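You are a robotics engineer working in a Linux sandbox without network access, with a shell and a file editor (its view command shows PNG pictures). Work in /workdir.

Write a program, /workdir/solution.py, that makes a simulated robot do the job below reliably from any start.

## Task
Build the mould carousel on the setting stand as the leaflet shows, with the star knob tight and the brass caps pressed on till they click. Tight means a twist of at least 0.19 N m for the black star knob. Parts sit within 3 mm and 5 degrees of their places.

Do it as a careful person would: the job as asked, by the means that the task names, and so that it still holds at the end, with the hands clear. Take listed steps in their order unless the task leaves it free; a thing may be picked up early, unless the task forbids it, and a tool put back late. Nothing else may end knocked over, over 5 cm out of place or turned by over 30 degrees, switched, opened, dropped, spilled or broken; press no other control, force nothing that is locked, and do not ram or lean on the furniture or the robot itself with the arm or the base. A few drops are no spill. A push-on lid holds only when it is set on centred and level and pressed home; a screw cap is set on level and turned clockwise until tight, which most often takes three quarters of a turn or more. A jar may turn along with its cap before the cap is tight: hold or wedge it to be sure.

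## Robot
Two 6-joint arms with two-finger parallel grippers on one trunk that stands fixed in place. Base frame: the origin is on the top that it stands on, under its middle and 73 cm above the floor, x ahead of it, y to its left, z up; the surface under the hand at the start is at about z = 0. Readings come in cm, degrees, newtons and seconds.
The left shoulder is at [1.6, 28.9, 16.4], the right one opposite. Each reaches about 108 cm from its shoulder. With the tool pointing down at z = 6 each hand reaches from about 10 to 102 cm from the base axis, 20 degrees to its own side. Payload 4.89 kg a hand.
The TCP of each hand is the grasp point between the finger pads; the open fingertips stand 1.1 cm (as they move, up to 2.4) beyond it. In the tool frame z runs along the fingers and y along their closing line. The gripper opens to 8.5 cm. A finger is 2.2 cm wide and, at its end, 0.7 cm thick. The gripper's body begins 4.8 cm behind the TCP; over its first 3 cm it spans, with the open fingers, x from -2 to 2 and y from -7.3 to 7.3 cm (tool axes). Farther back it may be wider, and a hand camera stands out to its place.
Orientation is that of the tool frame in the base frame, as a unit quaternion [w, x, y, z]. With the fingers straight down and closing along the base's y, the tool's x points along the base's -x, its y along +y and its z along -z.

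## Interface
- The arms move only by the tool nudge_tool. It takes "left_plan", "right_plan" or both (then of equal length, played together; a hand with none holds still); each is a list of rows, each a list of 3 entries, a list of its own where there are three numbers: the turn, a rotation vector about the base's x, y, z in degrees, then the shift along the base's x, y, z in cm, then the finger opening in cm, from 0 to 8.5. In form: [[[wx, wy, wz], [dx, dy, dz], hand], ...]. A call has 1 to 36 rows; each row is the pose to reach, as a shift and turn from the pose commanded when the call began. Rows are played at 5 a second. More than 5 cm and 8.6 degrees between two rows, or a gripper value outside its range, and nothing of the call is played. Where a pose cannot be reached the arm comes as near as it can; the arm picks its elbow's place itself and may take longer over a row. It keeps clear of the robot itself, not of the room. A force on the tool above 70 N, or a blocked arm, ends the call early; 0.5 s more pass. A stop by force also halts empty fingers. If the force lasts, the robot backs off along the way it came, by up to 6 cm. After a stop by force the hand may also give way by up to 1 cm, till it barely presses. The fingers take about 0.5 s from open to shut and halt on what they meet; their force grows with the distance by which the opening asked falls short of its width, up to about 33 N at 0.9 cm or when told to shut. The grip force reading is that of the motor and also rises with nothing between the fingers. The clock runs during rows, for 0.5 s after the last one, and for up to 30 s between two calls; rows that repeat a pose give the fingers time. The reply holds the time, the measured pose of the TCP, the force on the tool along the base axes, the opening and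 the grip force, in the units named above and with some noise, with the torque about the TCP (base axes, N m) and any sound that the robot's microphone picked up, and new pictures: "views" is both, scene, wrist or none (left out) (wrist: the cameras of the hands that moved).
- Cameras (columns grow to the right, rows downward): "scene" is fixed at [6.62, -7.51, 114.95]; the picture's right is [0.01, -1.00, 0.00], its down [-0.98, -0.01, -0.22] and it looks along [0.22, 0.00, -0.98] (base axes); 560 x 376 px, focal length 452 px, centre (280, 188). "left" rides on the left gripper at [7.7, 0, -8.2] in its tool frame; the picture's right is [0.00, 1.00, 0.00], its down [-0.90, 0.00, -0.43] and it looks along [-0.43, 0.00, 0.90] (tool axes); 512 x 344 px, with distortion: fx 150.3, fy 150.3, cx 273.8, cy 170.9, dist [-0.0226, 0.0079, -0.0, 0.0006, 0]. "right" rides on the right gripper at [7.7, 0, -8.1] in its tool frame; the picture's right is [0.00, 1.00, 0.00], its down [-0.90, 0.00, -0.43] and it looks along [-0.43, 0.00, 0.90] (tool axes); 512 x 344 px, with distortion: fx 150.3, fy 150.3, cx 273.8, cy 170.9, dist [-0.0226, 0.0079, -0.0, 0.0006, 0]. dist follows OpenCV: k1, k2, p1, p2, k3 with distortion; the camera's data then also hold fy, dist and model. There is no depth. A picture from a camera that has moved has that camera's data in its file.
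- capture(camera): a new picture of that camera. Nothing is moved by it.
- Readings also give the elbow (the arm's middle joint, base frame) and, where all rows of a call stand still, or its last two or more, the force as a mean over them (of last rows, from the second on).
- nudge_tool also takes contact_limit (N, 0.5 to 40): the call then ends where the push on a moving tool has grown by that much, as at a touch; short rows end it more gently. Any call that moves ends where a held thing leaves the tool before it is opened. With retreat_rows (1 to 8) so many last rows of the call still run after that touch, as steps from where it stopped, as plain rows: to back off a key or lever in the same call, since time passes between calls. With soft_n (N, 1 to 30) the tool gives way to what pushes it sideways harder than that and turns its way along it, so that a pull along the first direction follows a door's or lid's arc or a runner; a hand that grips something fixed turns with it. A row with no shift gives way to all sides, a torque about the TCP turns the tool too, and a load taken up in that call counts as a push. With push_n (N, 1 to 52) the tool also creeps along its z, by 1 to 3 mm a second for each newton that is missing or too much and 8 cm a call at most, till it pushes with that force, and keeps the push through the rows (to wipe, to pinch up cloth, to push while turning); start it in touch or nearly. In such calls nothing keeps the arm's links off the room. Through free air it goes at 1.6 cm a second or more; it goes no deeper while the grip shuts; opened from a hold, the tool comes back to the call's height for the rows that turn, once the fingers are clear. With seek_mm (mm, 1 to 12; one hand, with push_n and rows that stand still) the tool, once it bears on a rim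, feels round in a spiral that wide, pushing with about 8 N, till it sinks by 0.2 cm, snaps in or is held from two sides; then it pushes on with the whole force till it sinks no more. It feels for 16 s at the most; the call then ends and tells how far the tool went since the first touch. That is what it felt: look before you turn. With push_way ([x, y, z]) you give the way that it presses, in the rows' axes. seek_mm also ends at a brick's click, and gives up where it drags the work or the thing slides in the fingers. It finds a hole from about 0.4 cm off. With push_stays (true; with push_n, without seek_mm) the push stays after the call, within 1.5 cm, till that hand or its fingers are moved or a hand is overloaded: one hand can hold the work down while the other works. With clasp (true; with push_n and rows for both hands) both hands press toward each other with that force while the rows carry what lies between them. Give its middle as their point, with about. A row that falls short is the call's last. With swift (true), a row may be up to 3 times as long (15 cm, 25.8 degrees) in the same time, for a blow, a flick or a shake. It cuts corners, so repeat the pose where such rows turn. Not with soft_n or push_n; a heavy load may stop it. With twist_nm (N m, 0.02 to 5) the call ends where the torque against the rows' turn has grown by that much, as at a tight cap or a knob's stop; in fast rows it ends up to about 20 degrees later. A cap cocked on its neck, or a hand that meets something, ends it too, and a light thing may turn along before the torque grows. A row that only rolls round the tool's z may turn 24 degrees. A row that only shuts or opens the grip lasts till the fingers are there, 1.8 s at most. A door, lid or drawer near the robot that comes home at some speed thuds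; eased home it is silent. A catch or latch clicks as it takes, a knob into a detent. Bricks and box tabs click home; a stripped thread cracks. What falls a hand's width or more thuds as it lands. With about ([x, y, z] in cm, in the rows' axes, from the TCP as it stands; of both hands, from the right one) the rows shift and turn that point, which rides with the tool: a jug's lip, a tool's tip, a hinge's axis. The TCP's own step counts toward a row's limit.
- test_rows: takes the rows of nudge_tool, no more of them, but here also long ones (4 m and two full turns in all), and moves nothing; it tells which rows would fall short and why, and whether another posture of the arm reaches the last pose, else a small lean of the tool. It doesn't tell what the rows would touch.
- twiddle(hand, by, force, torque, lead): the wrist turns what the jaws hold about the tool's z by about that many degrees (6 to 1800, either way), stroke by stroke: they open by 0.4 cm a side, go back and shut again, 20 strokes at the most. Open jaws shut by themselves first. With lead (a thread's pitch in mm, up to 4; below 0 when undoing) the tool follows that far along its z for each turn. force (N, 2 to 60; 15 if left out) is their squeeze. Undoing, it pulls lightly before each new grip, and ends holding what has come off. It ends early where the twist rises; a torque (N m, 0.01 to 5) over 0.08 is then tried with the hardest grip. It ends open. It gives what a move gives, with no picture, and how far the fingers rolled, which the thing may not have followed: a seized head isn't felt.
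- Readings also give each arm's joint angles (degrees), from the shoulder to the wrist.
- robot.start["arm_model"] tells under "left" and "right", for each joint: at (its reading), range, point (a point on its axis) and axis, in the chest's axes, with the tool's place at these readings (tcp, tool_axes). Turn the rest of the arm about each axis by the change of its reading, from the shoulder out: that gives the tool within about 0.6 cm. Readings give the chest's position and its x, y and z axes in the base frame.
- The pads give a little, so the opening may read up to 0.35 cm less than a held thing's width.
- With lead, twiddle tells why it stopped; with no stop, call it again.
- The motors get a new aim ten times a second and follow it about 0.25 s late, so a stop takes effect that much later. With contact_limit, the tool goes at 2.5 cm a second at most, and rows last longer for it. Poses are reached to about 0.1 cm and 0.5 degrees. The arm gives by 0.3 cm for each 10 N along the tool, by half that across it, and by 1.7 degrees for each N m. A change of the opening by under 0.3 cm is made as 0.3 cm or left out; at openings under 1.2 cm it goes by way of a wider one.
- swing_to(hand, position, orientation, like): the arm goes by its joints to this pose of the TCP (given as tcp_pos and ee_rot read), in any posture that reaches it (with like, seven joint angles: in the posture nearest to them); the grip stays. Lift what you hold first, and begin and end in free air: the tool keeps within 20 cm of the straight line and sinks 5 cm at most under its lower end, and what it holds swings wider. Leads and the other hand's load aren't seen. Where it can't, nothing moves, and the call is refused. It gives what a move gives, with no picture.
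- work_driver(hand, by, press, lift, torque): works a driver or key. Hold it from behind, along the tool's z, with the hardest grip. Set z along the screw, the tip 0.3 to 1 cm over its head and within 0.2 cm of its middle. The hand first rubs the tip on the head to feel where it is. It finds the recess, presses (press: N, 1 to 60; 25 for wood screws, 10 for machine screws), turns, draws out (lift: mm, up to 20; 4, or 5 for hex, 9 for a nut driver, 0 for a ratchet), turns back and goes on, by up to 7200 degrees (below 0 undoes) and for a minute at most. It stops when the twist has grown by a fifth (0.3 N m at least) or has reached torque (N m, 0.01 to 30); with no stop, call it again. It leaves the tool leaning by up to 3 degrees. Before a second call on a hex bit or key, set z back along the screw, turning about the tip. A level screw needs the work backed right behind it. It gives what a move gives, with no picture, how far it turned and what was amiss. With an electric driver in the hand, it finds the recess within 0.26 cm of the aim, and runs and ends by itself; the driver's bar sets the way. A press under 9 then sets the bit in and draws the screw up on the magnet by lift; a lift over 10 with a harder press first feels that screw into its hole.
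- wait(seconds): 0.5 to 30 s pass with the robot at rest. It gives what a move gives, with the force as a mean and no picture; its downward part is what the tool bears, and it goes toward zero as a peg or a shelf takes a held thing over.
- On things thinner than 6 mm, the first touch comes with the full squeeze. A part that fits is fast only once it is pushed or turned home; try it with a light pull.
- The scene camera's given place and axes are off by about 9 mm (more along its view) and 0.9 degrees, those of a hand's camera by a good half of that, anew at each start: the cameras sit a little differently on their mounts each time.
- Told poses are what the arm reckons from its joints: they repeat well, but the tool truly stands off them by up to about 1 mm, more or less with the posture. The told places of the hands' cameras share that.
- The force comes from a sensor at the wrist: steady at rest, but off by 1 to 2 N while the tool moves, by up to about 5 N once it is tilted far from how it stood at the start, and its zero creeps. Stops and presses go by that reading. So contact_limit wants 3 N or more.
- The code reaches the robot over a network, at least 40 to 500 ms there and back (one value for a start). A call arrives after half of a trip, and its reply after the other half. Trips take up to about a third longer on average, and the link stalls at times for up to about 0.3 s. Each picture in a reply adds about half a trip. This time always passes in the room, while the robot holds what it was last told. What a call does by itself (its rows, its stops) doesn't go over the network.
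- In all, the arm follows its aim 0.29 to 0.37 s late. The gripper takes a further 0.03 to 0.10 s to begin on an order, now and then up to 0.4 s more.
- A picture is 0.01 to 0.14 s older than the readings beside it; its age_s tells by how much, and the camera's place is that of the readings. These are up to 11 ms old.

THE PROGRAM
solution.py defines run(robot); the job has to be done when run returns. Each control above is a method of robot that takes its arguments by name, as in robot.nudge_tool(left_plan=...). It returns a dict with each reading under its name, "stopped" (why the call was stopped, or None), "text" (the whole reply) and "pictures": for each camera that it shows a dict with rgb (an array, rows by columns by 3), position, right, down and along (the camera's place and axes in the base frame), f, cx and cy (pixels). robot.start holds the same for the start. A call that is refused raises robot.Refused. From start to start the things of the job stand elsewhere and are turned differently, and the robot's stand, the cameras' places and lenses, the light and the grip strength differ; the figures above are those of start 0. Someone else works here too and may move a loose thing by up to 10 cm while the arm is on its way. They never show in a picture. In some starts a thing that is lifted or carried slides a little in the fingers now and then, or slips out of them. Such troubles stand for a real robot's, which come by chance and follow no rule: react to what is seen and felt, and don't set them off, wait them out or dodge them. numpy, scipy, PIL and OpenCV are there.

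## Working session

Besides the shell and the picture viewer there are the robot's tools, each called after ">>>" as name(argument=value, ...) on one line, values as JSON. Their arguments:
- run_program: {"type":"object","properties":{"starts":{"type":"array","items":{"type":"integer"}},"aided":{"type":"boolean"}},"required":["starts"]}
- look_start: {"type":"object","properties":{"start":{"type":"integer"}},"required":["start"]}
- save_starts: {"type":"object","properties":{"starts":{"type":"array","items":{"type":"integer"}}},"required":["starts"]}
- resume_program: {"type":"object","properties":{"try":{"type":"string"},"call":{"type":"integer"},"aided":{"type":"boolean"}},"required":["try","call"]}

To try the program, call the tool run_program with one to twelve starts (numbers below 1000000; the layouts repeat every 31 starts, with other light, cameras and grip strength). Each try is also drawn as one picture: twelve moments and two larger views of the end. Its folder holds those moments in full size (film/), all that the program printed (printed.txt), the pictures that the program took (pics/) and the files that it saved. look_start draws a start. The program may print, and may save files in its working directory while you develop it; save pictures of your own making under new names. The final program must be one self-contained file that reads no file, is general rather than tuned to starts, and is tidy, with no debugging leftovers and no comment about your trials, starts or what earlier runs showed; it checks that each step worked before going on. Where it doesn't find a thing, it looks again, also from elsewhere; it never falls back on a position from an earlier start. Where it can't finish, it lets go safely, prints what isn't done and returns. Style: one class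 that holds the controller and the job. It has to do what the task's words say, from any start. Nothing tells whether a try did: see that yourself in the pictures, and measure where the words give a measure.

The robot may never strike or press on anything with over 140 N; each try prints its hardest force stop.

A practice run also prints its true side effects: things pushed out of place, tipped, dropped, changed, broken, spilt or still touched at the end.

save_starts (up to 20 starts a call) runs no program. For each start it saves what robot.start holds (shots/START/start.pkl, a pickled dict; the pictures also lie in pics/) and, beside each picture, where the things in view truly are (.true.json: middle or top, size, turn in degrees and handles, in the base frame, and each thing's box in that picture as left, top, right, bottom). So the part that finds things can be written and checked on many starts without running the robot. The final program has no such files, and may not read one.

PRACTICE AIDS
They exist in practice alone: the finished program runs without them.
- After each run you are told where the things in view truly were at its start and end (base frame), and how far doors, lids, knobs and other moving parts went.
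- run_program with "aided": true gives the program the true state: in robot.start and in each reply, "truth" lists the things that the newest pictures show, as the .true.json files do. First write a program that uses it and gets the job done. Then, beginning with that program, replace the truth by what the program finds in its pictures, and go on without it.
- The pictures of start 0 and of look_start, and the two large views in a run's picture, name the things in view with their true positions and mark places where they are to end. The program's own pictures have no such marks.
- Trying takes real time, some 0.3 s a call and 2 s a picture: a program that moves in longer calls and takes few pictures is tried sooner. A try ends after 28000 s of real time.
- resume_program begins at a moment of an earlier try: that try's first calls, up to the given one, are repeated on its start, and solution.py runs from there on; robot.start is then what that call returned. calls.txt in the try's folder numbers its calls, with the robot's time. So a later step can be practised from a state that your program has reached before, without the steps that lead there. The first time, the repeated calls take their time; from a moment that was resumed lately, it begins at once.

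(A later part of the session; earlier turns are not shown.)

View /workdir/tmp/a.png

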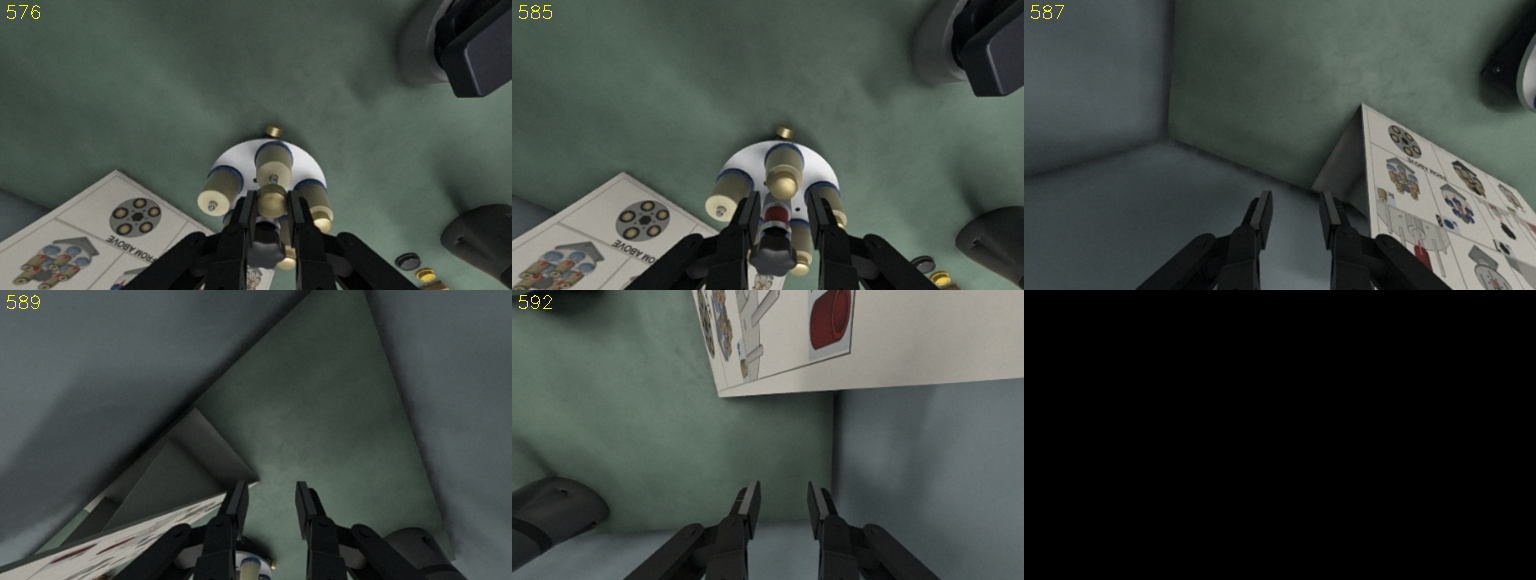

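```bash
cd /workdir && wc -l src/*.py && cat mk.sh && cat src/a_head.py src/b_class.py src/c_kin.py
```

```text
   81 src/a_head.py
   26 src/b_class.py
  132 src/c_kin.py
  282 src/d_move.py
   96 src/e_pic.py
  280 src/f_see.py
  246 src/g_world.py
  233 src/h_pick.py
  291 src/i_fit.py
 1667 total
#!/bin/bash
cat src/*.py "$@" > solution.py
"""Builds the mould carousel on its setting stand with two arms and their wrist cameras.

Lengths are in cm, forces in N and angles in degrees (joint angles in radians).
Positions are in the base frame unless a name says otherwise.
"""
from collections import namedtuple
from functools import cache
from types import SimpleNamespace

import cv2
import numpy as np
from scipy import ndimage
from scipy.optimize import least_squares
from scipy.sparse.csgraph import shortest_path
from scipy.spatial import cKDTree
from scipy.spatial.transform import Rotation

UP, RADIUS = np.array([0.0, 0.0, 1.0]), np.array([0.0, 0.0, 0.0, 1.0])
HANDS = ("left", "right")

# The arms. The left one is the mirror image of the right one.
MIRROR = {"left": np.array([1.0, -1.0, 1.0]), "right": np.ones(3)}
SHOULDER = np.array([6.0, -42.0, 16.4])
UPPER_ARM, FOREARM, WRIST_OFFSET, WRIST_LINK, TOOL_LENGTH = 42.5, 39.2, 13.4, 10.0, 24.2
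JOINT_RANGE = np.radians([[-168.5, 168.5], [-85, 105], [18, 157], [-55, 265], [20, 160], [-172, 172]])
JOINT_LEVERS = np.array([20, 20, 20, 10, 10, 5])
PARKED = np.radians([0, -22, 42, 20, 90, 0])
LENS = np.array([7.7, 0.0, -8.2])
PALM = 4.8
MAST = np.array([[0, 0, 3, 5.5], [0, 0, 9, 5.5], [5, 0, 13, 4.5], [-2, 0, 16, 5], [-5, 0, 26, 5],
                 [-7, 0, 35, 5], [-9, 0, 44, 5], [-11, 0, 53, 5], [-13, 0, 62, 5], [-14, 0, 71, 6],
                 [-13, 0, 84, 13]], float)

# Least gaps that planned poses keep, and the further gap kept on the way.
WALL_MARGIN, THING_MARGIN, ROBOT_MARGIN, FOREARM_MARGIN, TRAVEL_MARGIN = 0.9, 0.15, 3.0, 1.2, 1.6
# The arm itself refuses to bring its hand near its foot, base, shoulder and upper arm. The gap that it
# wants is the sum of one for that link and one for the fingers, the gripper's body or the camera.
LINK_GAPS, HAND_GAPS = np.repeat([4.0, 2.9, 0.5, 4.1], [1, 3, 3, 11]), np.repeat([0, 1.5, -2.0], [36, 2, 2])
UNSURVEYED_HEIGHT = 27.0
LEAFLET_WIDTH, LEAFLET_LENGTH, LEAFLET_SLOPE = 42.0, 31.0, 60.0

# Views that cover the table: hand, x, distance from the side wall (None: by the right arm's foot), yaw.
SURVEY_VIEWS = [("right", 22, 20, -90), ("right", 42, 18, 0), ("right", 58, 20, -30), ("right", 35, 42, 90),
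                ("right", 22, 45, 170), ("left", 50, 88, 0), ("left", 30, 85, 90), ("left", 25, 60, 180),
                ("left", 45, 55, -60), ("left", 25, None, -140)]

# The parts: radius at the foot and at the top, height, radius of the bore, width between the pads,
# height of the fingertips over the foot when held, height of the foot when fitted, and colour.
# A colour is a range of greenness and one of blueness, both as log ratios against the table's tint.
Part = namedtuple("Part", "foot top height bore width hold seat colour")
GREY = (-0.25, -0.055, -0.17, 0.17)
PARTS = {
    "collar": Part(2.2, 2.14, 1.0, 1.03, 4.4, 0.15, 4.0, (-0.2, 0.05, -2.0, -0.33)),
    "plate": Part(9.33, 9.33, 0.6, 0.0, 4.0, 1.9, 5.0, GREY),
    "sleeve": Part(1.6, 1.56, 3.0, 0.98, 3.2, 1.0, 8.6, (-2.0, -0.14, -3.0, -0.2)),
    "washer": Part(1.9, 1.87, 0.8, 1.02, 3.8, 0.15, 11.6, GREY),
    "knob": Part(2.25, 2.25, 3.2, 0.0, 4.3, 1.2, 12.4, GREY),
    "ring": Part(2.6, 2.55, 0.9, 0.4, 5.2, 0.15, 5.6, (-0.4, 0.05, 0.2, 2.0)),
    "cup": Part(2.3, 1.86, 4.6, 0.38, 4.1, 2.2, 6.5, (-0.11, 0.06, -0.45, -0.12)),
    "cap": Part(1.3, 1.23, 1.4, 0.0, 2.6, 0.25, 11.1, (-0.11, 0.09, -0.7, -0.13)),
    "stand": Part(9.2, 6.5, 0.65, 0.0, 0.0, 0.0, 0.0, GREY),
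}
COUNTS = {"collar": 1, "plate": 1, "sleeve": 1, "washer": 1, "knob": 1, "ring": 5, "cup": 5, "cap": 5}

# How a fallen part may lie. For each tilt: the height of its foot's middle, and of the fingertips that take it.
FALLEN = {"sleeve": {90: (1.6, 0.3)}, "cup": {95.5: (2.29, 0.8), 180: (4.6, 2.2)},
          "cap": {90: (1.3, 0.15), 180: (1.4, 0.25)}, "knob": {90: (2.0, 0.6), 180: (3.2, 0.2)}}
HUB_RADIUS, HUB_HEIGHT = 2.0, 3.6
PIN_CIRCLE, PIN_RADIUS, PIN_HEIGHT = 6.6, 0.3, 7.0
INDEX_CIRCLE, INDEX_TOP = 3.5, 6.1
DISC_RADIUS, DISC_TOP, SPINDLE_RADIUS, SPINDLE_TOP, STUD_RADIUS, STUD_TOP = 4.46, 4.0, 0.9, 11.9, 0.4, 13.15
KNOB_DIP, KNOB_RIM, KNOB_UNDERSIDE, KNOB_HUB, CAP_RIM = 0.38, 2.98, 1.8, 1.3, 1.26
FINGER_HALF_WIDTH, FINGER_GAP = 1.1, 0.8
CLEAR_RADIUS, HOVER = 13.5, 2.5
THREAD_PITCH, KNOB_TWIST = 0.125, 0.28
PITCHES, TURNING_PITCHES = (0, -15, 15, -30, 30, -45, 45), np.arange(-40, 71, 5)
FIFTHS = np.arange(5) * 72.0

# An outline's points lie on the top edge, the bottom edge, a mark on either face (such as a bore), or a flank.
TOP_EDGE, BOTTOM_EDGE, MARK, UNDER_MARK, FLANK = range(5)


class Setback(Exception):
    """A step did not work; the message says what was seen or felt."""


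class CarouselBuilder:
    """The controller of both arms and the job itself."""

    def __init__(self, robot):
        self.robot = robot
        self.readings = robot.start
        self.random = np.random.default_rng(0)
        self.opening = {hand: 8.5 for hand in HANDS}
        self.mount = {camera: np.zeros(6) for camera in HANDS}
        self.table_tint = {}
        self.back_wall = self.side_wall = None
        self.leaflet = self.clutter = self.stand = None
        self.unseen = self.unseen_origin = None
        self.spindle = {}
        self.last_seen = self.trying = None
        self.failed_poses = []
        self.loose = []
        self.fitted = []
        self.held = None
        self.clicked = False
        self.twist_zero = 0.0
    # ------------------------------------------------------------------ geometry

    @staticmethod
    def turn(rotation_vector):
        return Rotation.from_rotvec(rotation_vector, degrees=True).as_matrix()

    @staticmethod
    def turn_between(before, after):
        return Rotation.from_matrix(after @ before.T).as_rotvec(degrees=True)

    @staticmethod
    def heading(degrees):
        """Level unit vectors in these directions."""
        angle = np.radians(degrees)
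        return np.stack([np.cos(angle), np.sin(angle), 0 * angle], -1)

    @staticmethod
    def frame(yaw, tilt=0.0):
        """Axes that are tilted about y and then turned about the vertical."""
        return Rotation.from_euler("ZY", np.stack(np.broadcast_arrays(yaw, tilt), -1), degrees=True).as_matrix()

    @staticmethod
    def yaw_of(axes):
        return np.degrees(np.arctan2(-axes[0, 1], axes[1, 1]))

    @classmethod
    def tool(cls, yaw, pitch=0.0):
        """Tool axes: fingers down, the camera looking toward yaw, leant about the closing line."""
        return cls.frame(yaw, pitch) * [-1, 1, -1]

    @staticmethod
    def posture(kind, tilt):
        """The heights of a part's foot, and of the fingertips that take it, when it rests at this tilt."""
        return FALLEN[kind][tilt] if tilt else (0.0, PARTS[kind].hold)

    @classmethod
    def middle(cls, thing):
        """The spot under the middle of a thing, on what it rests on."""
        return thing.place - cls.foot_for(thing.kind, 0.0, thing.yaw, thing.tilt)

    @classmethod
    def foot_for(cls, kind, spot, yaw, tilt):
        """Where the foot of a part is that rests at this yaw and tilt with its middle over spot."""
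        lever = PARTS[kind].height / 2 * cls.frame(yaw, tilt)[..., 2] * [1, 1, 0]
        return spot + cls.posture(kind, tilt)[0] * UP - lever

    @staticmethod
    def extent(thing):
        """Radius and height of an upright cylinder round a thing's middle that covers it."""
        part = PARTS[thing.kind]
        if 0 < thing.tilt < 180:
            return np.hypot(part.foot, part.height / 2) - 0.2, 2 * part.foot
        return part.foot, part.height

    @staticmethod
    def fingertip(opening):
        """How far the fingertips stand beyond the TCP at this opening."""
        return np.sqrt(5.75 ** 2 - (opening / 2 - 0.55) ** 2) - 3.3

    @staticmethod
    def arm_shape(hand, joints):
        """TCP, tool axes and covering spheres (x, y, z, r) of an arm for rows of joint angles."""
        pan, lift, elbow_bend, pitch, yaw, roll = np.atleast_2d(joints).T[..., None]
        ahead = np.hstack([np.cos(pan), np.sin(pan), 0 * pan])
        inward = np.cross(UP, ahead)

        def leaning(angle):
            return np.sin(angle) * ahead + np.cos(angle) * UP

        shoulder = SHOULDER + 0 * ahead
        elbow = shoulder + UPPER_ARM * leaning(lift)
        wrist = elbow + FOREARM * leaning(lift + elbow_bend)
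        droop = lift + elbow_bend - pitch
        link = leaning(droop + np.pi / 2)
        z = np.cos(yaw) * inward - np.sin(yaw) * leaning(droop)
        x = -np.cos(roll) * link - np.sin(roll) * np.cross(z, link)
        knee = wrist + WRIST_OFFSET * inward
        head = knee + WRIST_LINK * link
        capsules = [(shoulder - 14 * UP, shoulder - 13 * UP, 7.6, 1),
                    (shoulder - 7 * UP, shoulder + 2 * UP, 6.2, 3),
                    (shoulder + 7 * inward, shoulder + 15.8 * inward, 6.2, 3),
                    (shoulder + 13.8 * inward, elbow + 13.8 * inward, 5.3, 11),
                    (elbow + 2.7 * inward, elbow + 14.7 * inward, 5.8, 3),
                    (elbow + 0.7 * inward, wrist + 0.7 * inward, 4.3, 11),
                    (wrist + 1.3 * inward + leaning(lift + elbow_bend), wrist, 7.0, 1),
                    (knee - 1.2 * link, knee, 5.2, 1),
                    (wrist - 1.3 * inward, wrist + 12.7 * inward, 4.4, 4),
                    (knee - link, head + link, 4.4, 4),
                    (head - 2 * z, head + 11 * z, 4.4, 5)]
        centres = np.concatenate([a[:, None] + np.linspace(0, 1, n)[:, None] * (b - a)[:, None]
                                  for a, b, _, n in capsules], 1) * MIRROR[hand]
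        radii = np.concatenate([[r] * n for _, _, r, n in capsules])
        spheres = np.dstack([centres, np.broadcast_to(radii, centres.shape[:2])])
        tcp, x, z = (v * MIRROR[hand] for v in (head + TOOL_LENGTH * z, x, z))
        return tcp, np.stack([x, np.cross(z, x), z], 2), spheres

    @staticmethod
    def joints_for(hand, tcp, axes):
        """Joint angles for rows of poses; a row is NaN where the pose is out of reach."""
        x, z = (np.reshape(axes, (-1, 3, 3))[:, :, k] * MIRROR[hand] for k in (0, 2))
        head = np.atleast_2d(tcp) * MIRROR[hand] - TOOL_LENGTH * z - SHOULDER

        def dot(a, b):
            return (a * b).sum(1)

        with np.errstate(invalid="ignore"):
            pan = np.arctan2(head[:, 1], head[:, 0]) - np.arcsin(WRIST_OFFSET / np.hypot(*head.T[:2]))
            ahead = np.stack([np.cos(pan), np.sin(pan), 0 * pan], 1)
            yaw = np.arccos(dot(z, np.cross(UP, ahead)))
            droop = np.arctan2(-dot(z, ahead), -z[:, 2])
            link = np.cos(droop)[:, None] * ahead - np.sin(droop)[:, None] * UP
            out, high = dot(head - WRIST_LINK * link, ahead), (head - WRIST_LINK * link)[:, 2]
            bend = np.arccos((out ** 2 + high ** 2 - UPPER_ARM ** 2 - FOREARM ** 2)
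                             / (2 * UPPER_ARM * FOREARM))
            lift = np.arctan2(out, high) - np.arctan2(FOREARM * np.sin(bend),
                                                      UPPER_ARM + FOREARM * np.cos(bend))
            roll = np.arctan2(-dot(x, np.cross(z, link)), -dot(x, link))
        joints = np.stack([pan, lift, bend, lift + bend - droop, yaw, roll], 1)
        joints[~((joints > JOINT_RANGE[:, 0]) & (joints < JOINT_RANGE[:, 1])).all(1)] = np.nan
        return joints

    @classmethod
    def hand_spheres(cls, opening):
        """Spheres (x, y, z, r) in the tool frame that cover the gripper and its camera."""
        tip, half = cls.fingertip(opening), opening / 2
        side = [(x, half + 0.38, tip - h, 0.45) for x in (-0.7, 0, 0.7) for h in (0.4, 1.1, 1.8)]
        side += [(x, half + y, tip - h, r) for x in (-0.55, 0.55)
                 for y, h, r in ((0.7, 2.7, 0.85), (1.1, 3.8, 1.0), (2.2, 5.1, 1.1))]
        side += [(0, 5.6, -6.6, 1.7), (0, 5.6, -8.8, 1.7), (0, half / 2 + 1.2, -6.2, 2.0)]
        middle = [(0, 0, -6.8, 2.0), (0, 0, -10.2, 4.0), (8.2, 0, -9.3, 3.1), (5, 0, -12.5, 2.3)]
        return np.vstack([side, np.array(side) * [1, -1, 1, 1], middle])
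```

```bash
cd /workdir && cat src/d_move.py src/e_pic.py
```

```text
    # ------------------------------------------------------------------ keeping clear

    def room_distance(self, points):
        """Distance of points to the walls and the leaflet."""
        distance = np.minimum(self.back_wall - points[..., 0], points[..., 1] - self.side_wall)
        if self.leaflet is None:
            return distance
        local = (points - self.leaflet.place) @ self.turn(self.leaflet.yaw * UP)
        slope = np.radians(LEAFLET_SLOPE)
        before = local[..., 2] * np.cos(slope) - local[..., 0] * np.sin(slope)
        above = local[..., 2] - LEAFLET_LENGTH * np.sin(slope)
        beside = np.abs(local[..., 1]) - LEAFLET_WIDTH / 2
        return np.minimum(distance, self.distance_outside(np.maximum(before, above), beside) + 0.3)

    @staticmethod
    def distance_outside(*beyond):
        """Distance to a body, from how far points lie beyond its bounds in ways that stand square to each other."""
        beyond = np.stack(beyond, -1)
        return np.linalg.norm(np.maximum(beyond, 0), axis=-1) + np.minimum(beyond.max(-1), 0)

    def foot_distance(self, points):
        """Distance of points to the stand's square foot."""
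        x, y, z = np.moveaxis((points - self.stand.place) @ self.frame(self.stand.yaw), -1, 0)
        half = PARTS["stand"].top
        return self.distance_outside(np.abs(x) - half, np.abs(y) - half, z - PARTS["stand"].height)

    def things_distance(self, points, ignore=()):
        """Distance of points to what stands on the table; before the survey, to all it might be."""
        if self.clutter is None:
            return points[..., 2] - UNSURVEYED_HEIGHT
        distance = np.minimum(self.clutter.query(points, distance_upper_bound=14)[0], 14)
        distance = np.minimum(distance - 0.7 - 0.1 * np.clip(points[..., 2], 0, 13), self.foot_distance(points))
        for post in self.posts(ignore):
            distance = np.minimum(distance, self.post_distance(points, *post))
        return distance

    def post_distance(self, points, x, y, radius, bottom, top):
        return self.distance_outside(np.hypot(points[..., 0] - x, points[..., 1] - y) - radius,
                                     np.maximum(points[..., 2] - top, bottom - points[..., 2]))

    def clearance(self, hand, joints, opening, ignore=(), load=None, other=PARKED, floor=-9.0):
        """Room to spare, beyond the least margins, for rows of joint angles (-99: out of reach).

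        The fingers and their load have to stay over floor, the bulkier links over the table.
        """
        joints = np.atleast_2d(joints)
        result = np.full(len(joints), -99.0)
        reached = np.isfinite(joints).all(1)
        if not reached.any():
            return result
        tcp, axes, arm = self.arm_shape(hand, joints[reached])

        def placed(spheres, origin, frame):
            centres = origin[:, None] + np.einsum("nij,kj->nki", frame, spheres[:, :3])
            return np.dstack([centres, np.broadcast_to(spheres[:, 3], centres.shape[:2])])

        def apart(a, b):
            between = np.linalg.norm(a[:, :, None, :3] - b[:, None, :, :3], axis=-1)
            return (between - a[:, :, None, 3] - b[:, None, :, 3]).min((1, 2))

        shape = self.hand_spheres(opening)
        gripper = placed(shape if load is None else np.vstack([shape, load]), tcp, axes)
        other_tcp, other_axes, other_arm = self.arm_shape(self.other(hand), other)
        neighbour = np.hstack([other_arm, placed(self.hand_spheres(8.5), other_tcp, other_axes), MAST[None]])
        moving, front = np.hstack([arm[:, 4:], gripper]), np.hstack([arm[:, 28:], gripper])
        solid = gripper[:, :len(shape)]
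        bulky = np.hstack([arm[:, 21:], solid[:, shape[:, 3] > 1]])
        result[reached] = np.min([
            (self.room_distance(moving[..., :3]) - moving[..., 3]).min(1) - WALL_MARGIN,
            (self.things_distance(front[..., :3], ignore) - front[..., 3]).min(1) - THING_MARGIN,
            (bulky[..., 2] - bulky[..., 3]).min(1) - THING_MARGIN,
            (gripper[..., 2] - gripper[..., 3]).min(1) - floor,
            apart(moving, neighbour) - ROBOT_MARGIN,
            apart(np.hstack([arm[:, 38:], solid + HAND_GAPS[:, None] * RADIUS]), arm[:, :18] + LINK_GAPS[:, None] * RADIUS),
            3 * (np.hypot(*(tcp - TOOL_LENGTH * axes[:, :, 2] - SHOULDER * MIRROR[hand]).T[:2]) - WRIST_OFFSET - 0.4),
            apart(gripper, arm[:, :18]) - FOREARM_MARGIN,
            apart(solid, arm[:, 21:32]) - FOREARM_MARGIN], 0)
        return result

    def waypoints(self, hand, start, goal):
        """Joint angles that a way may lead through: over its ends, round the stand and some in between."""
        tcp, axes, _ = self.arm_shape(hand, [start, goal])
        nodes = []
        for k in (0, 1):
            spread = self.random.normal(0, 1, (40, 3)) * self.random.uniform(2, 14, (40, 1))
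            spread[:, 2] = np.abs(spread[:, 2])
            spread = np.vstack([np.outer([2, 5, 9, 14, 20, 30], UP), spread])
            nodes.append(self.joints_for(hand, tcp[k] + spread, axes[k]))
        if self.held is not None:
            round_stand = self.stand.place + CLEAR_RADIUS * self.heading(np.arange(0, 360, 30.0)) + tcp[1, 2] * UP
            nodes.append(self.joints_for(hand, round_stand, axes[1]))
        between = start + self.random.uniform(0, 1, (30, 1)) * (goal - start)
        between[:, :3] += self.random.normal(0, 0.35, (30, 3))
        between[:, 3] = between[:, 1] + between[:, 2]
        inside = ((between > JOINT_RANGE[:, 0]) & (between < JOINT_RANGE[:, 1])).all(1)
        return np.vstack([start, goal, *nodes, between[inside]])

    def route(self, hand, goal):
        """Joint waypoints of a free way to the goal, by a lazily checked roadmap; loads go round the carousel."""
        start, load = self.joints(hand), self.load_spheres(hand)

        def room(joints):
            return self.clearance(hand, joints, self.opening[hand], load=load,
                                  other=self.joints(self.other(hand)), floor=1.0)

        nodes = self.waypoints(hand, start, goal)
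        spare = np.minimum(room(nodes), TRAVEL_MARGIN)
        keep = (spare > min(spare[:2].min(), TRAVEL_MARGIN - 0.01)) | (np.arange(len(nodes)) < 2)
        nodes, spare = nodes[keep], spare[keep]
        places = self.arm_shape(hand, nodes)[0]
        lengths = np.linalg.norm(places[:, None] - places, axis=2)
        strides = lengths + 3 + np.linalg.norm((nodes[:, None] - nodes) * JOINT_LEVERS, axis=2)
        cost = strides.copy()
        if load is not None and len(self.fitted) > 1:
            ways = np.linspace(places[:, None, :2], places[:, :2], 20) - self.stand.place[:2]
            cost += 6 * lengths * (np.linalg.norm(ways, axis=-1) < PARTS["plate"].foot + 2).mean(0)
        checked = set()
        for _ in range(400):
            before = shortest_path(cost, indices=0, return_predecessors=True)[1]
            if before[1] < 0:
                break
            way = [1]
            while way[-1]:
                way.append(before[way[-1]])
            for a, b in zip(way, way[1:]):
                if (a, b) in checked:
                    continue
                share = np.linspace(0, 1, int(strides[a, b] / 2) + 4)
                gone = lengths[a, b] * share
                need = np.minimum(np.minimum(spare[a] + 0.2 * gone, spare[b] + 0.2 * gone[::-1]),
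                                  TRAVEL_MARGIN if min(a, b) > 1 else max(spare[a], spare[b]))
                if (room(nodes[a] + share[:, None] * (nodes[b] - nodes[a])) < need - 0.25).any():
                    cost[a, b] = cost[b, a] = np.inf
                    break
                checked.add((a, b))
            else:
                return nodes[way[::-1]]
        return self.cramped_route(hand, nodes[:2], room)

    def cramped_route(self, hand, ends, room):
        """Joint waypoints of a way through a cramped place, by two random trees that grow toward each other."""
        spare = room(ends)

        def free_steps(a, b):
            steps = np.linspace(a, b, int(np.linalg.norm((b - a) * JOINT_LEVERS) / 0.6) + 2)[1:]
            away = np.linalg.norm((steps[:, None] - ends) * JOINT_LEVERS, axis=2)
            need = np.minimum((spare + 0.05 * away).min(1), 0.6) - 0.25
            for first in range(0, len(steps), 12):
                tight = np.flatnonzero(room(steps[first:first + 12]) < need[first:first + 12])
                if len(tight):
                    return steps[:first + tight[0]], False
            return steps, True

        def grow(tree, target):
            way = min(tree, key=lambda one: np.linalg.norm((one[-1] - target) * JOINT_LEVERS))
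            steps, arrived = free_steps(way[-1], target)
            if len(steps):
                tree.append(way + [steps[-1 if arrived else len(steps) // 2]])
            return arrived

        trees = [[[end]] for end in ends]
        for turn in range(3000):
            tree, other = trees[turn % 2], trees[1 - turn % 2]
            stray = self.random.normal(0, self.random.uniform(0.1, 0.8), 6) * (self.random.uniform(0, 1, 6) < 0.6)
            grow(tree, np.clip(tree[self.random.integers(len(tree))][-1] + stray, *JOINT_RANGE.T))
            if grow(other, tree[-1][-1]):
                way, short = trees[0][-1] + trees[1][-1][::-1], [ends[0]]
                while len(way) > 1:
                    way = way[next((k for k in range(len(way) - 1, 1, -1) if free_steps(way[0], way[k])[1]), 1):]
                    short.append(way[0])
                return np.array(short)
        raise Setback(f"no free way for the {hand} arm")

    # ------------------------------------------------------------------ moving

    @staticmethod
    def other(hand):
        return HANDS[1 - HANDS.index(hand)]

    def pose(self, hand):
        w, x, y, z = self.readings[hand + "_ee_rot"]
        return np.array(self.readings[hand + "_tcp_pos"]), Rotation.from_quat([x, y, z, w]).as_matrix()

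    def joints(self, hand):
        return np.radians(np.delete(self.readings[hand + "_joint angles"], 2))

    def play(self, hand, rows, **options):
        """Plays rows of (turn, shift) with the hand's present opening."""
        plan = [[[float(v) for v in turn], [float(v) for v in shift], float(self.opening[hand])]
                for turn, shift in rows]
        try:
            self.readings = self.robot.nudge_tool(**{hand + "_plan": plan}, views="none", **options)
        except self.robot.Refused as refusal:
            raise Setback(f"a move was refused: {refusal}") from refusal
        self.clicked |= self.readings.get("heard") == "snap"
        return self.readings

    def slide(self, hand, shift, turn=(0, 0, 0), step=4.0, rest=1, **options):
        """Moves straight by this shift and turn, in rows no longer than step."""
        count = int(np.ceil(max(np.linalg.norm(shift) / step, np.linalg.norm(turn) / 8, 1)))
        count = min(count, 36 - rest)
        shares = np.minimum(np.arange(1, count + rest + 1) / count, 1)
        return self.play(hand, [(np.multiply(turn, s), np.multiply(shift, s)) for s in shares], **options)

    def lower(self, hand, depth):
        """Goes down by this depth, slowest at both ends; tells whether something was met."""
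        shares = (1 - np.cos(np.linspace(0, np.pi, int(np.clip(10 + 2.5 * depth, 6, 35))))) / 2
        rows = [((0, 0, 0), -depth * share * UP) for share in [*shares[1:], 1]]
        return bool(self.play(hand, rows, contact_limit=5)["stopped"])

    def go(self, hand, tcp, axes, within=0.25, step=4.0):
        """Moves straight to a pose near by and corrects until it is reached."""
        for _ in range(4):
            now, now_axes = self.pose(hand)
            shift, turn = tcp - now, self.turn_between(now_axes, axes)
            if np.linalg.norm(shift) < within and np.linalg.norm(turn) < 0.2 + 3 * within:
                return
            if self.slide(hand, shift, turn, step)["stopped"]:
                raise Setback(self.readings["stopped"])
        if np.linalg.norm(tcp - self.pose(hand)[0]) > 0.3:
            raise Setback(f"the {hand} hand fell short of its pose")

    def follow(self, hand, waypoints):
        """Drives along joint waypoints, more gently with a load, in as few calls as the row limits allow."""
        poses, step = [], 4.4 if self.held is None else 2.6
        for a, b in zip(waypoints, waypoints[1:]):
            tcp, axes, _ = self.arm_shape(hand, np.linspace(a, b, 30))
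            stride = np.linalg.norm(np.diff(tcp, axis=0), axis=1).max() / step
            swing = max(np.linalg.norm(self.turn_between(*pair)) for pair in zip(axes, axes[1:])) / 7.8
            count = int(29 * max(stride, swing)) + 1
            shares = np.minimum(np.arange(1, count + 2) / count, 1)
            poses += zip(*self.arm_shape(hand, a + shares[:, None] * (b - a))[:2])
        while poses:
            now, now_axes = self.pose(hand)
            rows = []
            while poses and len(rows) < 36 and (not rows or np.linalg.norm(rows[-1][0]) < 150):
                tcp, axes = poses.pop(0)
                rows.append((self.turn_between(now_axes, axes), tcp - now))
            if self.play(hand, rows)["stopped"]:
                raise Setback(self.readings["stopped"])
            now, now_axes = self.pose(hand)
            if np.linalg.norm(tcp - now) > 0.55 or np.linalg.norm(self.turn_between(now_axes, axes)) > 2:
                raise Setback(f"the {hand} arm fell short on its way")

    def parked(self, hand):
        return np.abs(self.joints(hand) - PARKED)[:5].max() < 0.05

    def park(self, hand):
        if not self.parked(hand):
            self.follow(hand, self.route(hand, np.append(PARKED[:5], self.joints(hand)[5] / 2)))

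    def travel(self, hand, tcp, axes):
        """Goes to a pose by a free way, with the other arm parked."""
        goal = self.joints_for(hand, tcp, axes)[0]
        if not np.isfinite(goal).all():
            raise Setback(f"a pose is out of the {hand} arm's reach")
        self.park(self.other(hand))
        self.follow(hand, self.route(hand, goal))

    def push(self, hand, force, **options):
        """Creeps along the fingers till the tool pushes with this force."""
        return self.play(hand, [((0, 0, 0), (0, 0, 0))] * (3 if options else 12), push_n=force, **options)

    def set_fingers(self, hand, opening):
        self.opening[hand] = float(np.clip(opening, 0, 8.5))
        self.slide(hand, (0, 0, 0))

    def go_and_look(self, hand, target, yaw, height):
        """Brings the camera over a spot, as near to the wanted view as it can get; takes a picture."""
        yaws = yaw + np.arange(-180, 180, 20.0)
        offsets = np.vstack([np.zeros(3)] + [r * self.heading(np.arange(0, 360, 45.0)) for r in (5, 10, 17, 26)])
        yaws, offsets = np.repeat(yaws, len(offsets)), np.tile(offsets, (len(yaws), 1))
        order = np.argsort(np.linalg.norm(offsets, axis=1) + 0.15 * np.abs(yaws - yaw))
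        places = np.append(target[:2], height) + offsets
        for some in np.array_split(order, 12):
            joints = self.joints_for(hand, places[some], self.tool(yaws[some]))
            free = some[self.clearance(hand, joints, self.opening[hand]) > 1]
            if len(free):
                self.travel(hand, places[free[0]], self.tool(yaws[free[0]]))
                return self.take_picture(hand)
        return None

    # ------------------------------------------------------------------ pictures

    def take_picture(self, hand):
        return self.prepare(hand, self.robot.capture(camera=hand)["pictures"][hand])

    def prepare(self, camera, data):
        """Wraps a picture with its lens data and its colours measured against the table's."""
        left, _, right = np.linalg.svd(np.stack([data["right"], data["down"], data["along"]], 1))
        picture = SimpleNamespace(
            camera=camera, rgb=data["rgb"], told_place=np.array(data["position"], float),
            told_axes=left @ right, focal=np.array([data["f"], data.get("fy", data["f"])]),
            centre=np.array([data["cx"], data["cy"]]) - 0.5, dist=np.array(data.get("dist", np.zeros(5)), float))
        level = np.log(cv2.GaussianBlur(picture.rgb.astype(np.float32), (0, 0), 1.0) + 4)
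        green, blue = level[..., 1] - (level[..., 0] + level[..., 2]) / 2, level[..., 2] - level[..., 0]
        lit = level[..., 1] > np.log(28)
        if camera not in self.table_tint:
            counts, greens, blues = np.histogram2d(green[lit], blue[lit], (60, 70), ((-0.2, 0.4), (-0.5, 0.9)))
            counts = ndimage.gaussian_filter(counts, 1)
            peaks = np.argwhere((counts == ndimage.maximum_filter(counts, 5)) & (counts > 6e-4 * lit.sum()))
            self.table_tint[camera] = greens[peaks[-1, 0]] + 0.005, blues[peaks[-1, 1]] + 0.01
        picture.green, picture.blue = green - self.table_tint[camera][0], blue - self.table_tint[camera][1]
        picture.table = ((np.abs(picture.green) < 0.055) & (np.abs(picture.blue) < 0.11)
                         & (level[..., 1] > np.log(18)))
        picture.tone = np.sqrt(cv2.GaussianBlur(picture.rgb.astype(np.float32), (0, 0), 0.5) + 1)
        picture.clear = self.past_fingers(picture, self.readings[camera + "_gripper_width"])
        return picture

    def past_fingers(self, picture, opening):
        """The pixels that the gripper does not cover."""
        clear = np.pad(np.ones(np.subtract(picture.rgb.shape[:2], 6), bool), 3)
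        tip, half = self.fingertip(opening), opening / 2
        blocks = [(1.3, half - 0.2, half + 1.3, tip + 0.3, tip - 3.8),
                  (1.6, half + 0.3, half + 3.4, tip - 3.3, -6), (2.0, 0, 7.3, -4.0, -6)]
        lean = self.turn([0, -25.5, 0]) @ [[0, -1, 0], [1, 0, 0], [0, 0, 1]]
        in_tool_frame = SimpleNamespace(**{**vars(picture), "told_place": LENS, "told_axes": lean})
        for deep, inner, outer, front, back in blocks:
            for side in (-1, 1):
                clear &= ~self.covered(in_tool_frame, np.array(
                    [[x, side * y, z] for x in (-deep, deep) for y in (inner, outer) for z in (front, back)]))
        return clear

    def covered(self, picture, corners):
        """The pixels that a convex body with these corners covers."""
        pixels = self.project(picture, corners)
        hull = cv2.convexHull(pixels[pixels[:, 0] > -999].astype(np.int32))
        return cv2.fillConvexPoly(np.zeros(picture.rgb.shape[:2], np.uint8), hull, 1) > 0

    def camera_pose(self, picture, mount=None):
        mount = self.mount[picture.camera] if mount is None else mount
        return picture.told_place + picture.told_axes @ mount[:3], picture.told_axes @ self.turn(mount[3:])

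    def project(self, picture, points, mount=None):
        """Pixels (column, row) of points; far off the picture for points beside or behind the lens."""
        place, axes = self.camera_pose(picture, mount)
        local = (points - place) @ axes
        depth = np.maximum(local[..., 2], 0.3 * np.linalg.norm(local, axis=-1) + 1e-6)
        x, y = local[..., 0] / depth, local[..., 1] / depth
        k1, k2, p1, p2, k3 = picture.dist
        r2 = x * x + y * y
        gain = 1 + r2 * (k1 + r2 * (k2 + r2 * k3))
        bent = np.stack([x * gain + 2 * p1 * x * y + p2 * (r2 + 2 * x * x),
                         y * gain + 2 * p2 * x * y + p1 * (r2 + 2 * y * y)], -1)
        return np.where((depth == local[..., 2])[..., None], bent * picture.focal + picture.centre, -999)

    def back_project(self, picture, pixels, height):
        """The points at this height that these pixels show."""
        place, axes = self.camera_pose(picture)
        flat = ((np.reshape(pixels, (-1, 1, 2)) - picture.centre) / picture.focal).astype(float)
        flat = cv2.undistortPoints(flat, np.eye(3), picture.dist)[:, 0]
        rays = np.column_stack([flat, np.ones(len(flat))]) @ axes.T
        return place + rays * (height - place[2]) / np.minimum(rays[:, 2:], -1e-3)

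    @staticmethod
    def sample(image, pixels, outside=0.0):
        """The image's values at these pixels."""
        flat = np.reshape(pixels, (-1, 2)).astype(np.float32)
        padded = np.resize(flat, (len(flat) // 1024 + 1, 1024, 2))
        values = cv2.remap(np.asarray(image, np.float32), padded, None, cv2.INTER_LINEAR,
                           borderValue=(outside,) * 4)
        return values.reshape(-1, *image.shape[2:])[:len(flat)].reshape(pixels.shape[:-1] + image.shape[2:])

    def find_walls(self, pictures):
        """The walls stand at the far and the right edge of the table."""
        xs, ys = np.arange(0, 110, 0.25), np.arange(-130, 20, 0.25)
        ground = np.stack(np.broadcast_arrays(xs[:, None], ys, 0), -1)
        seen = np.zeros(ground.shape[:2], bool)
        for picture in pictures:
            table = ndimage.binary_opening(picture.table, np.ones((5, 5)))
            place = self.camera_pose(picture)[0]
            near = np.linalg.norm(ground[..., :2] - place[:2], axis=-1) < 1.3 * place[2]
            seen |= near & (self.sample(table, self.project(picture, ground)) > 0.5)
        regions = ndimage.label(seen)[0]
        seen = regions == 1 + np.bincount(regions.ravel())[1:].argmax()
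        self.back_wall = xs[np.flatnonzero(seen.sum(1) > 30)[-1]]
        self.side_wall = ys[np.flatnonzero(seen.sum(0) > 60)[0]]
```

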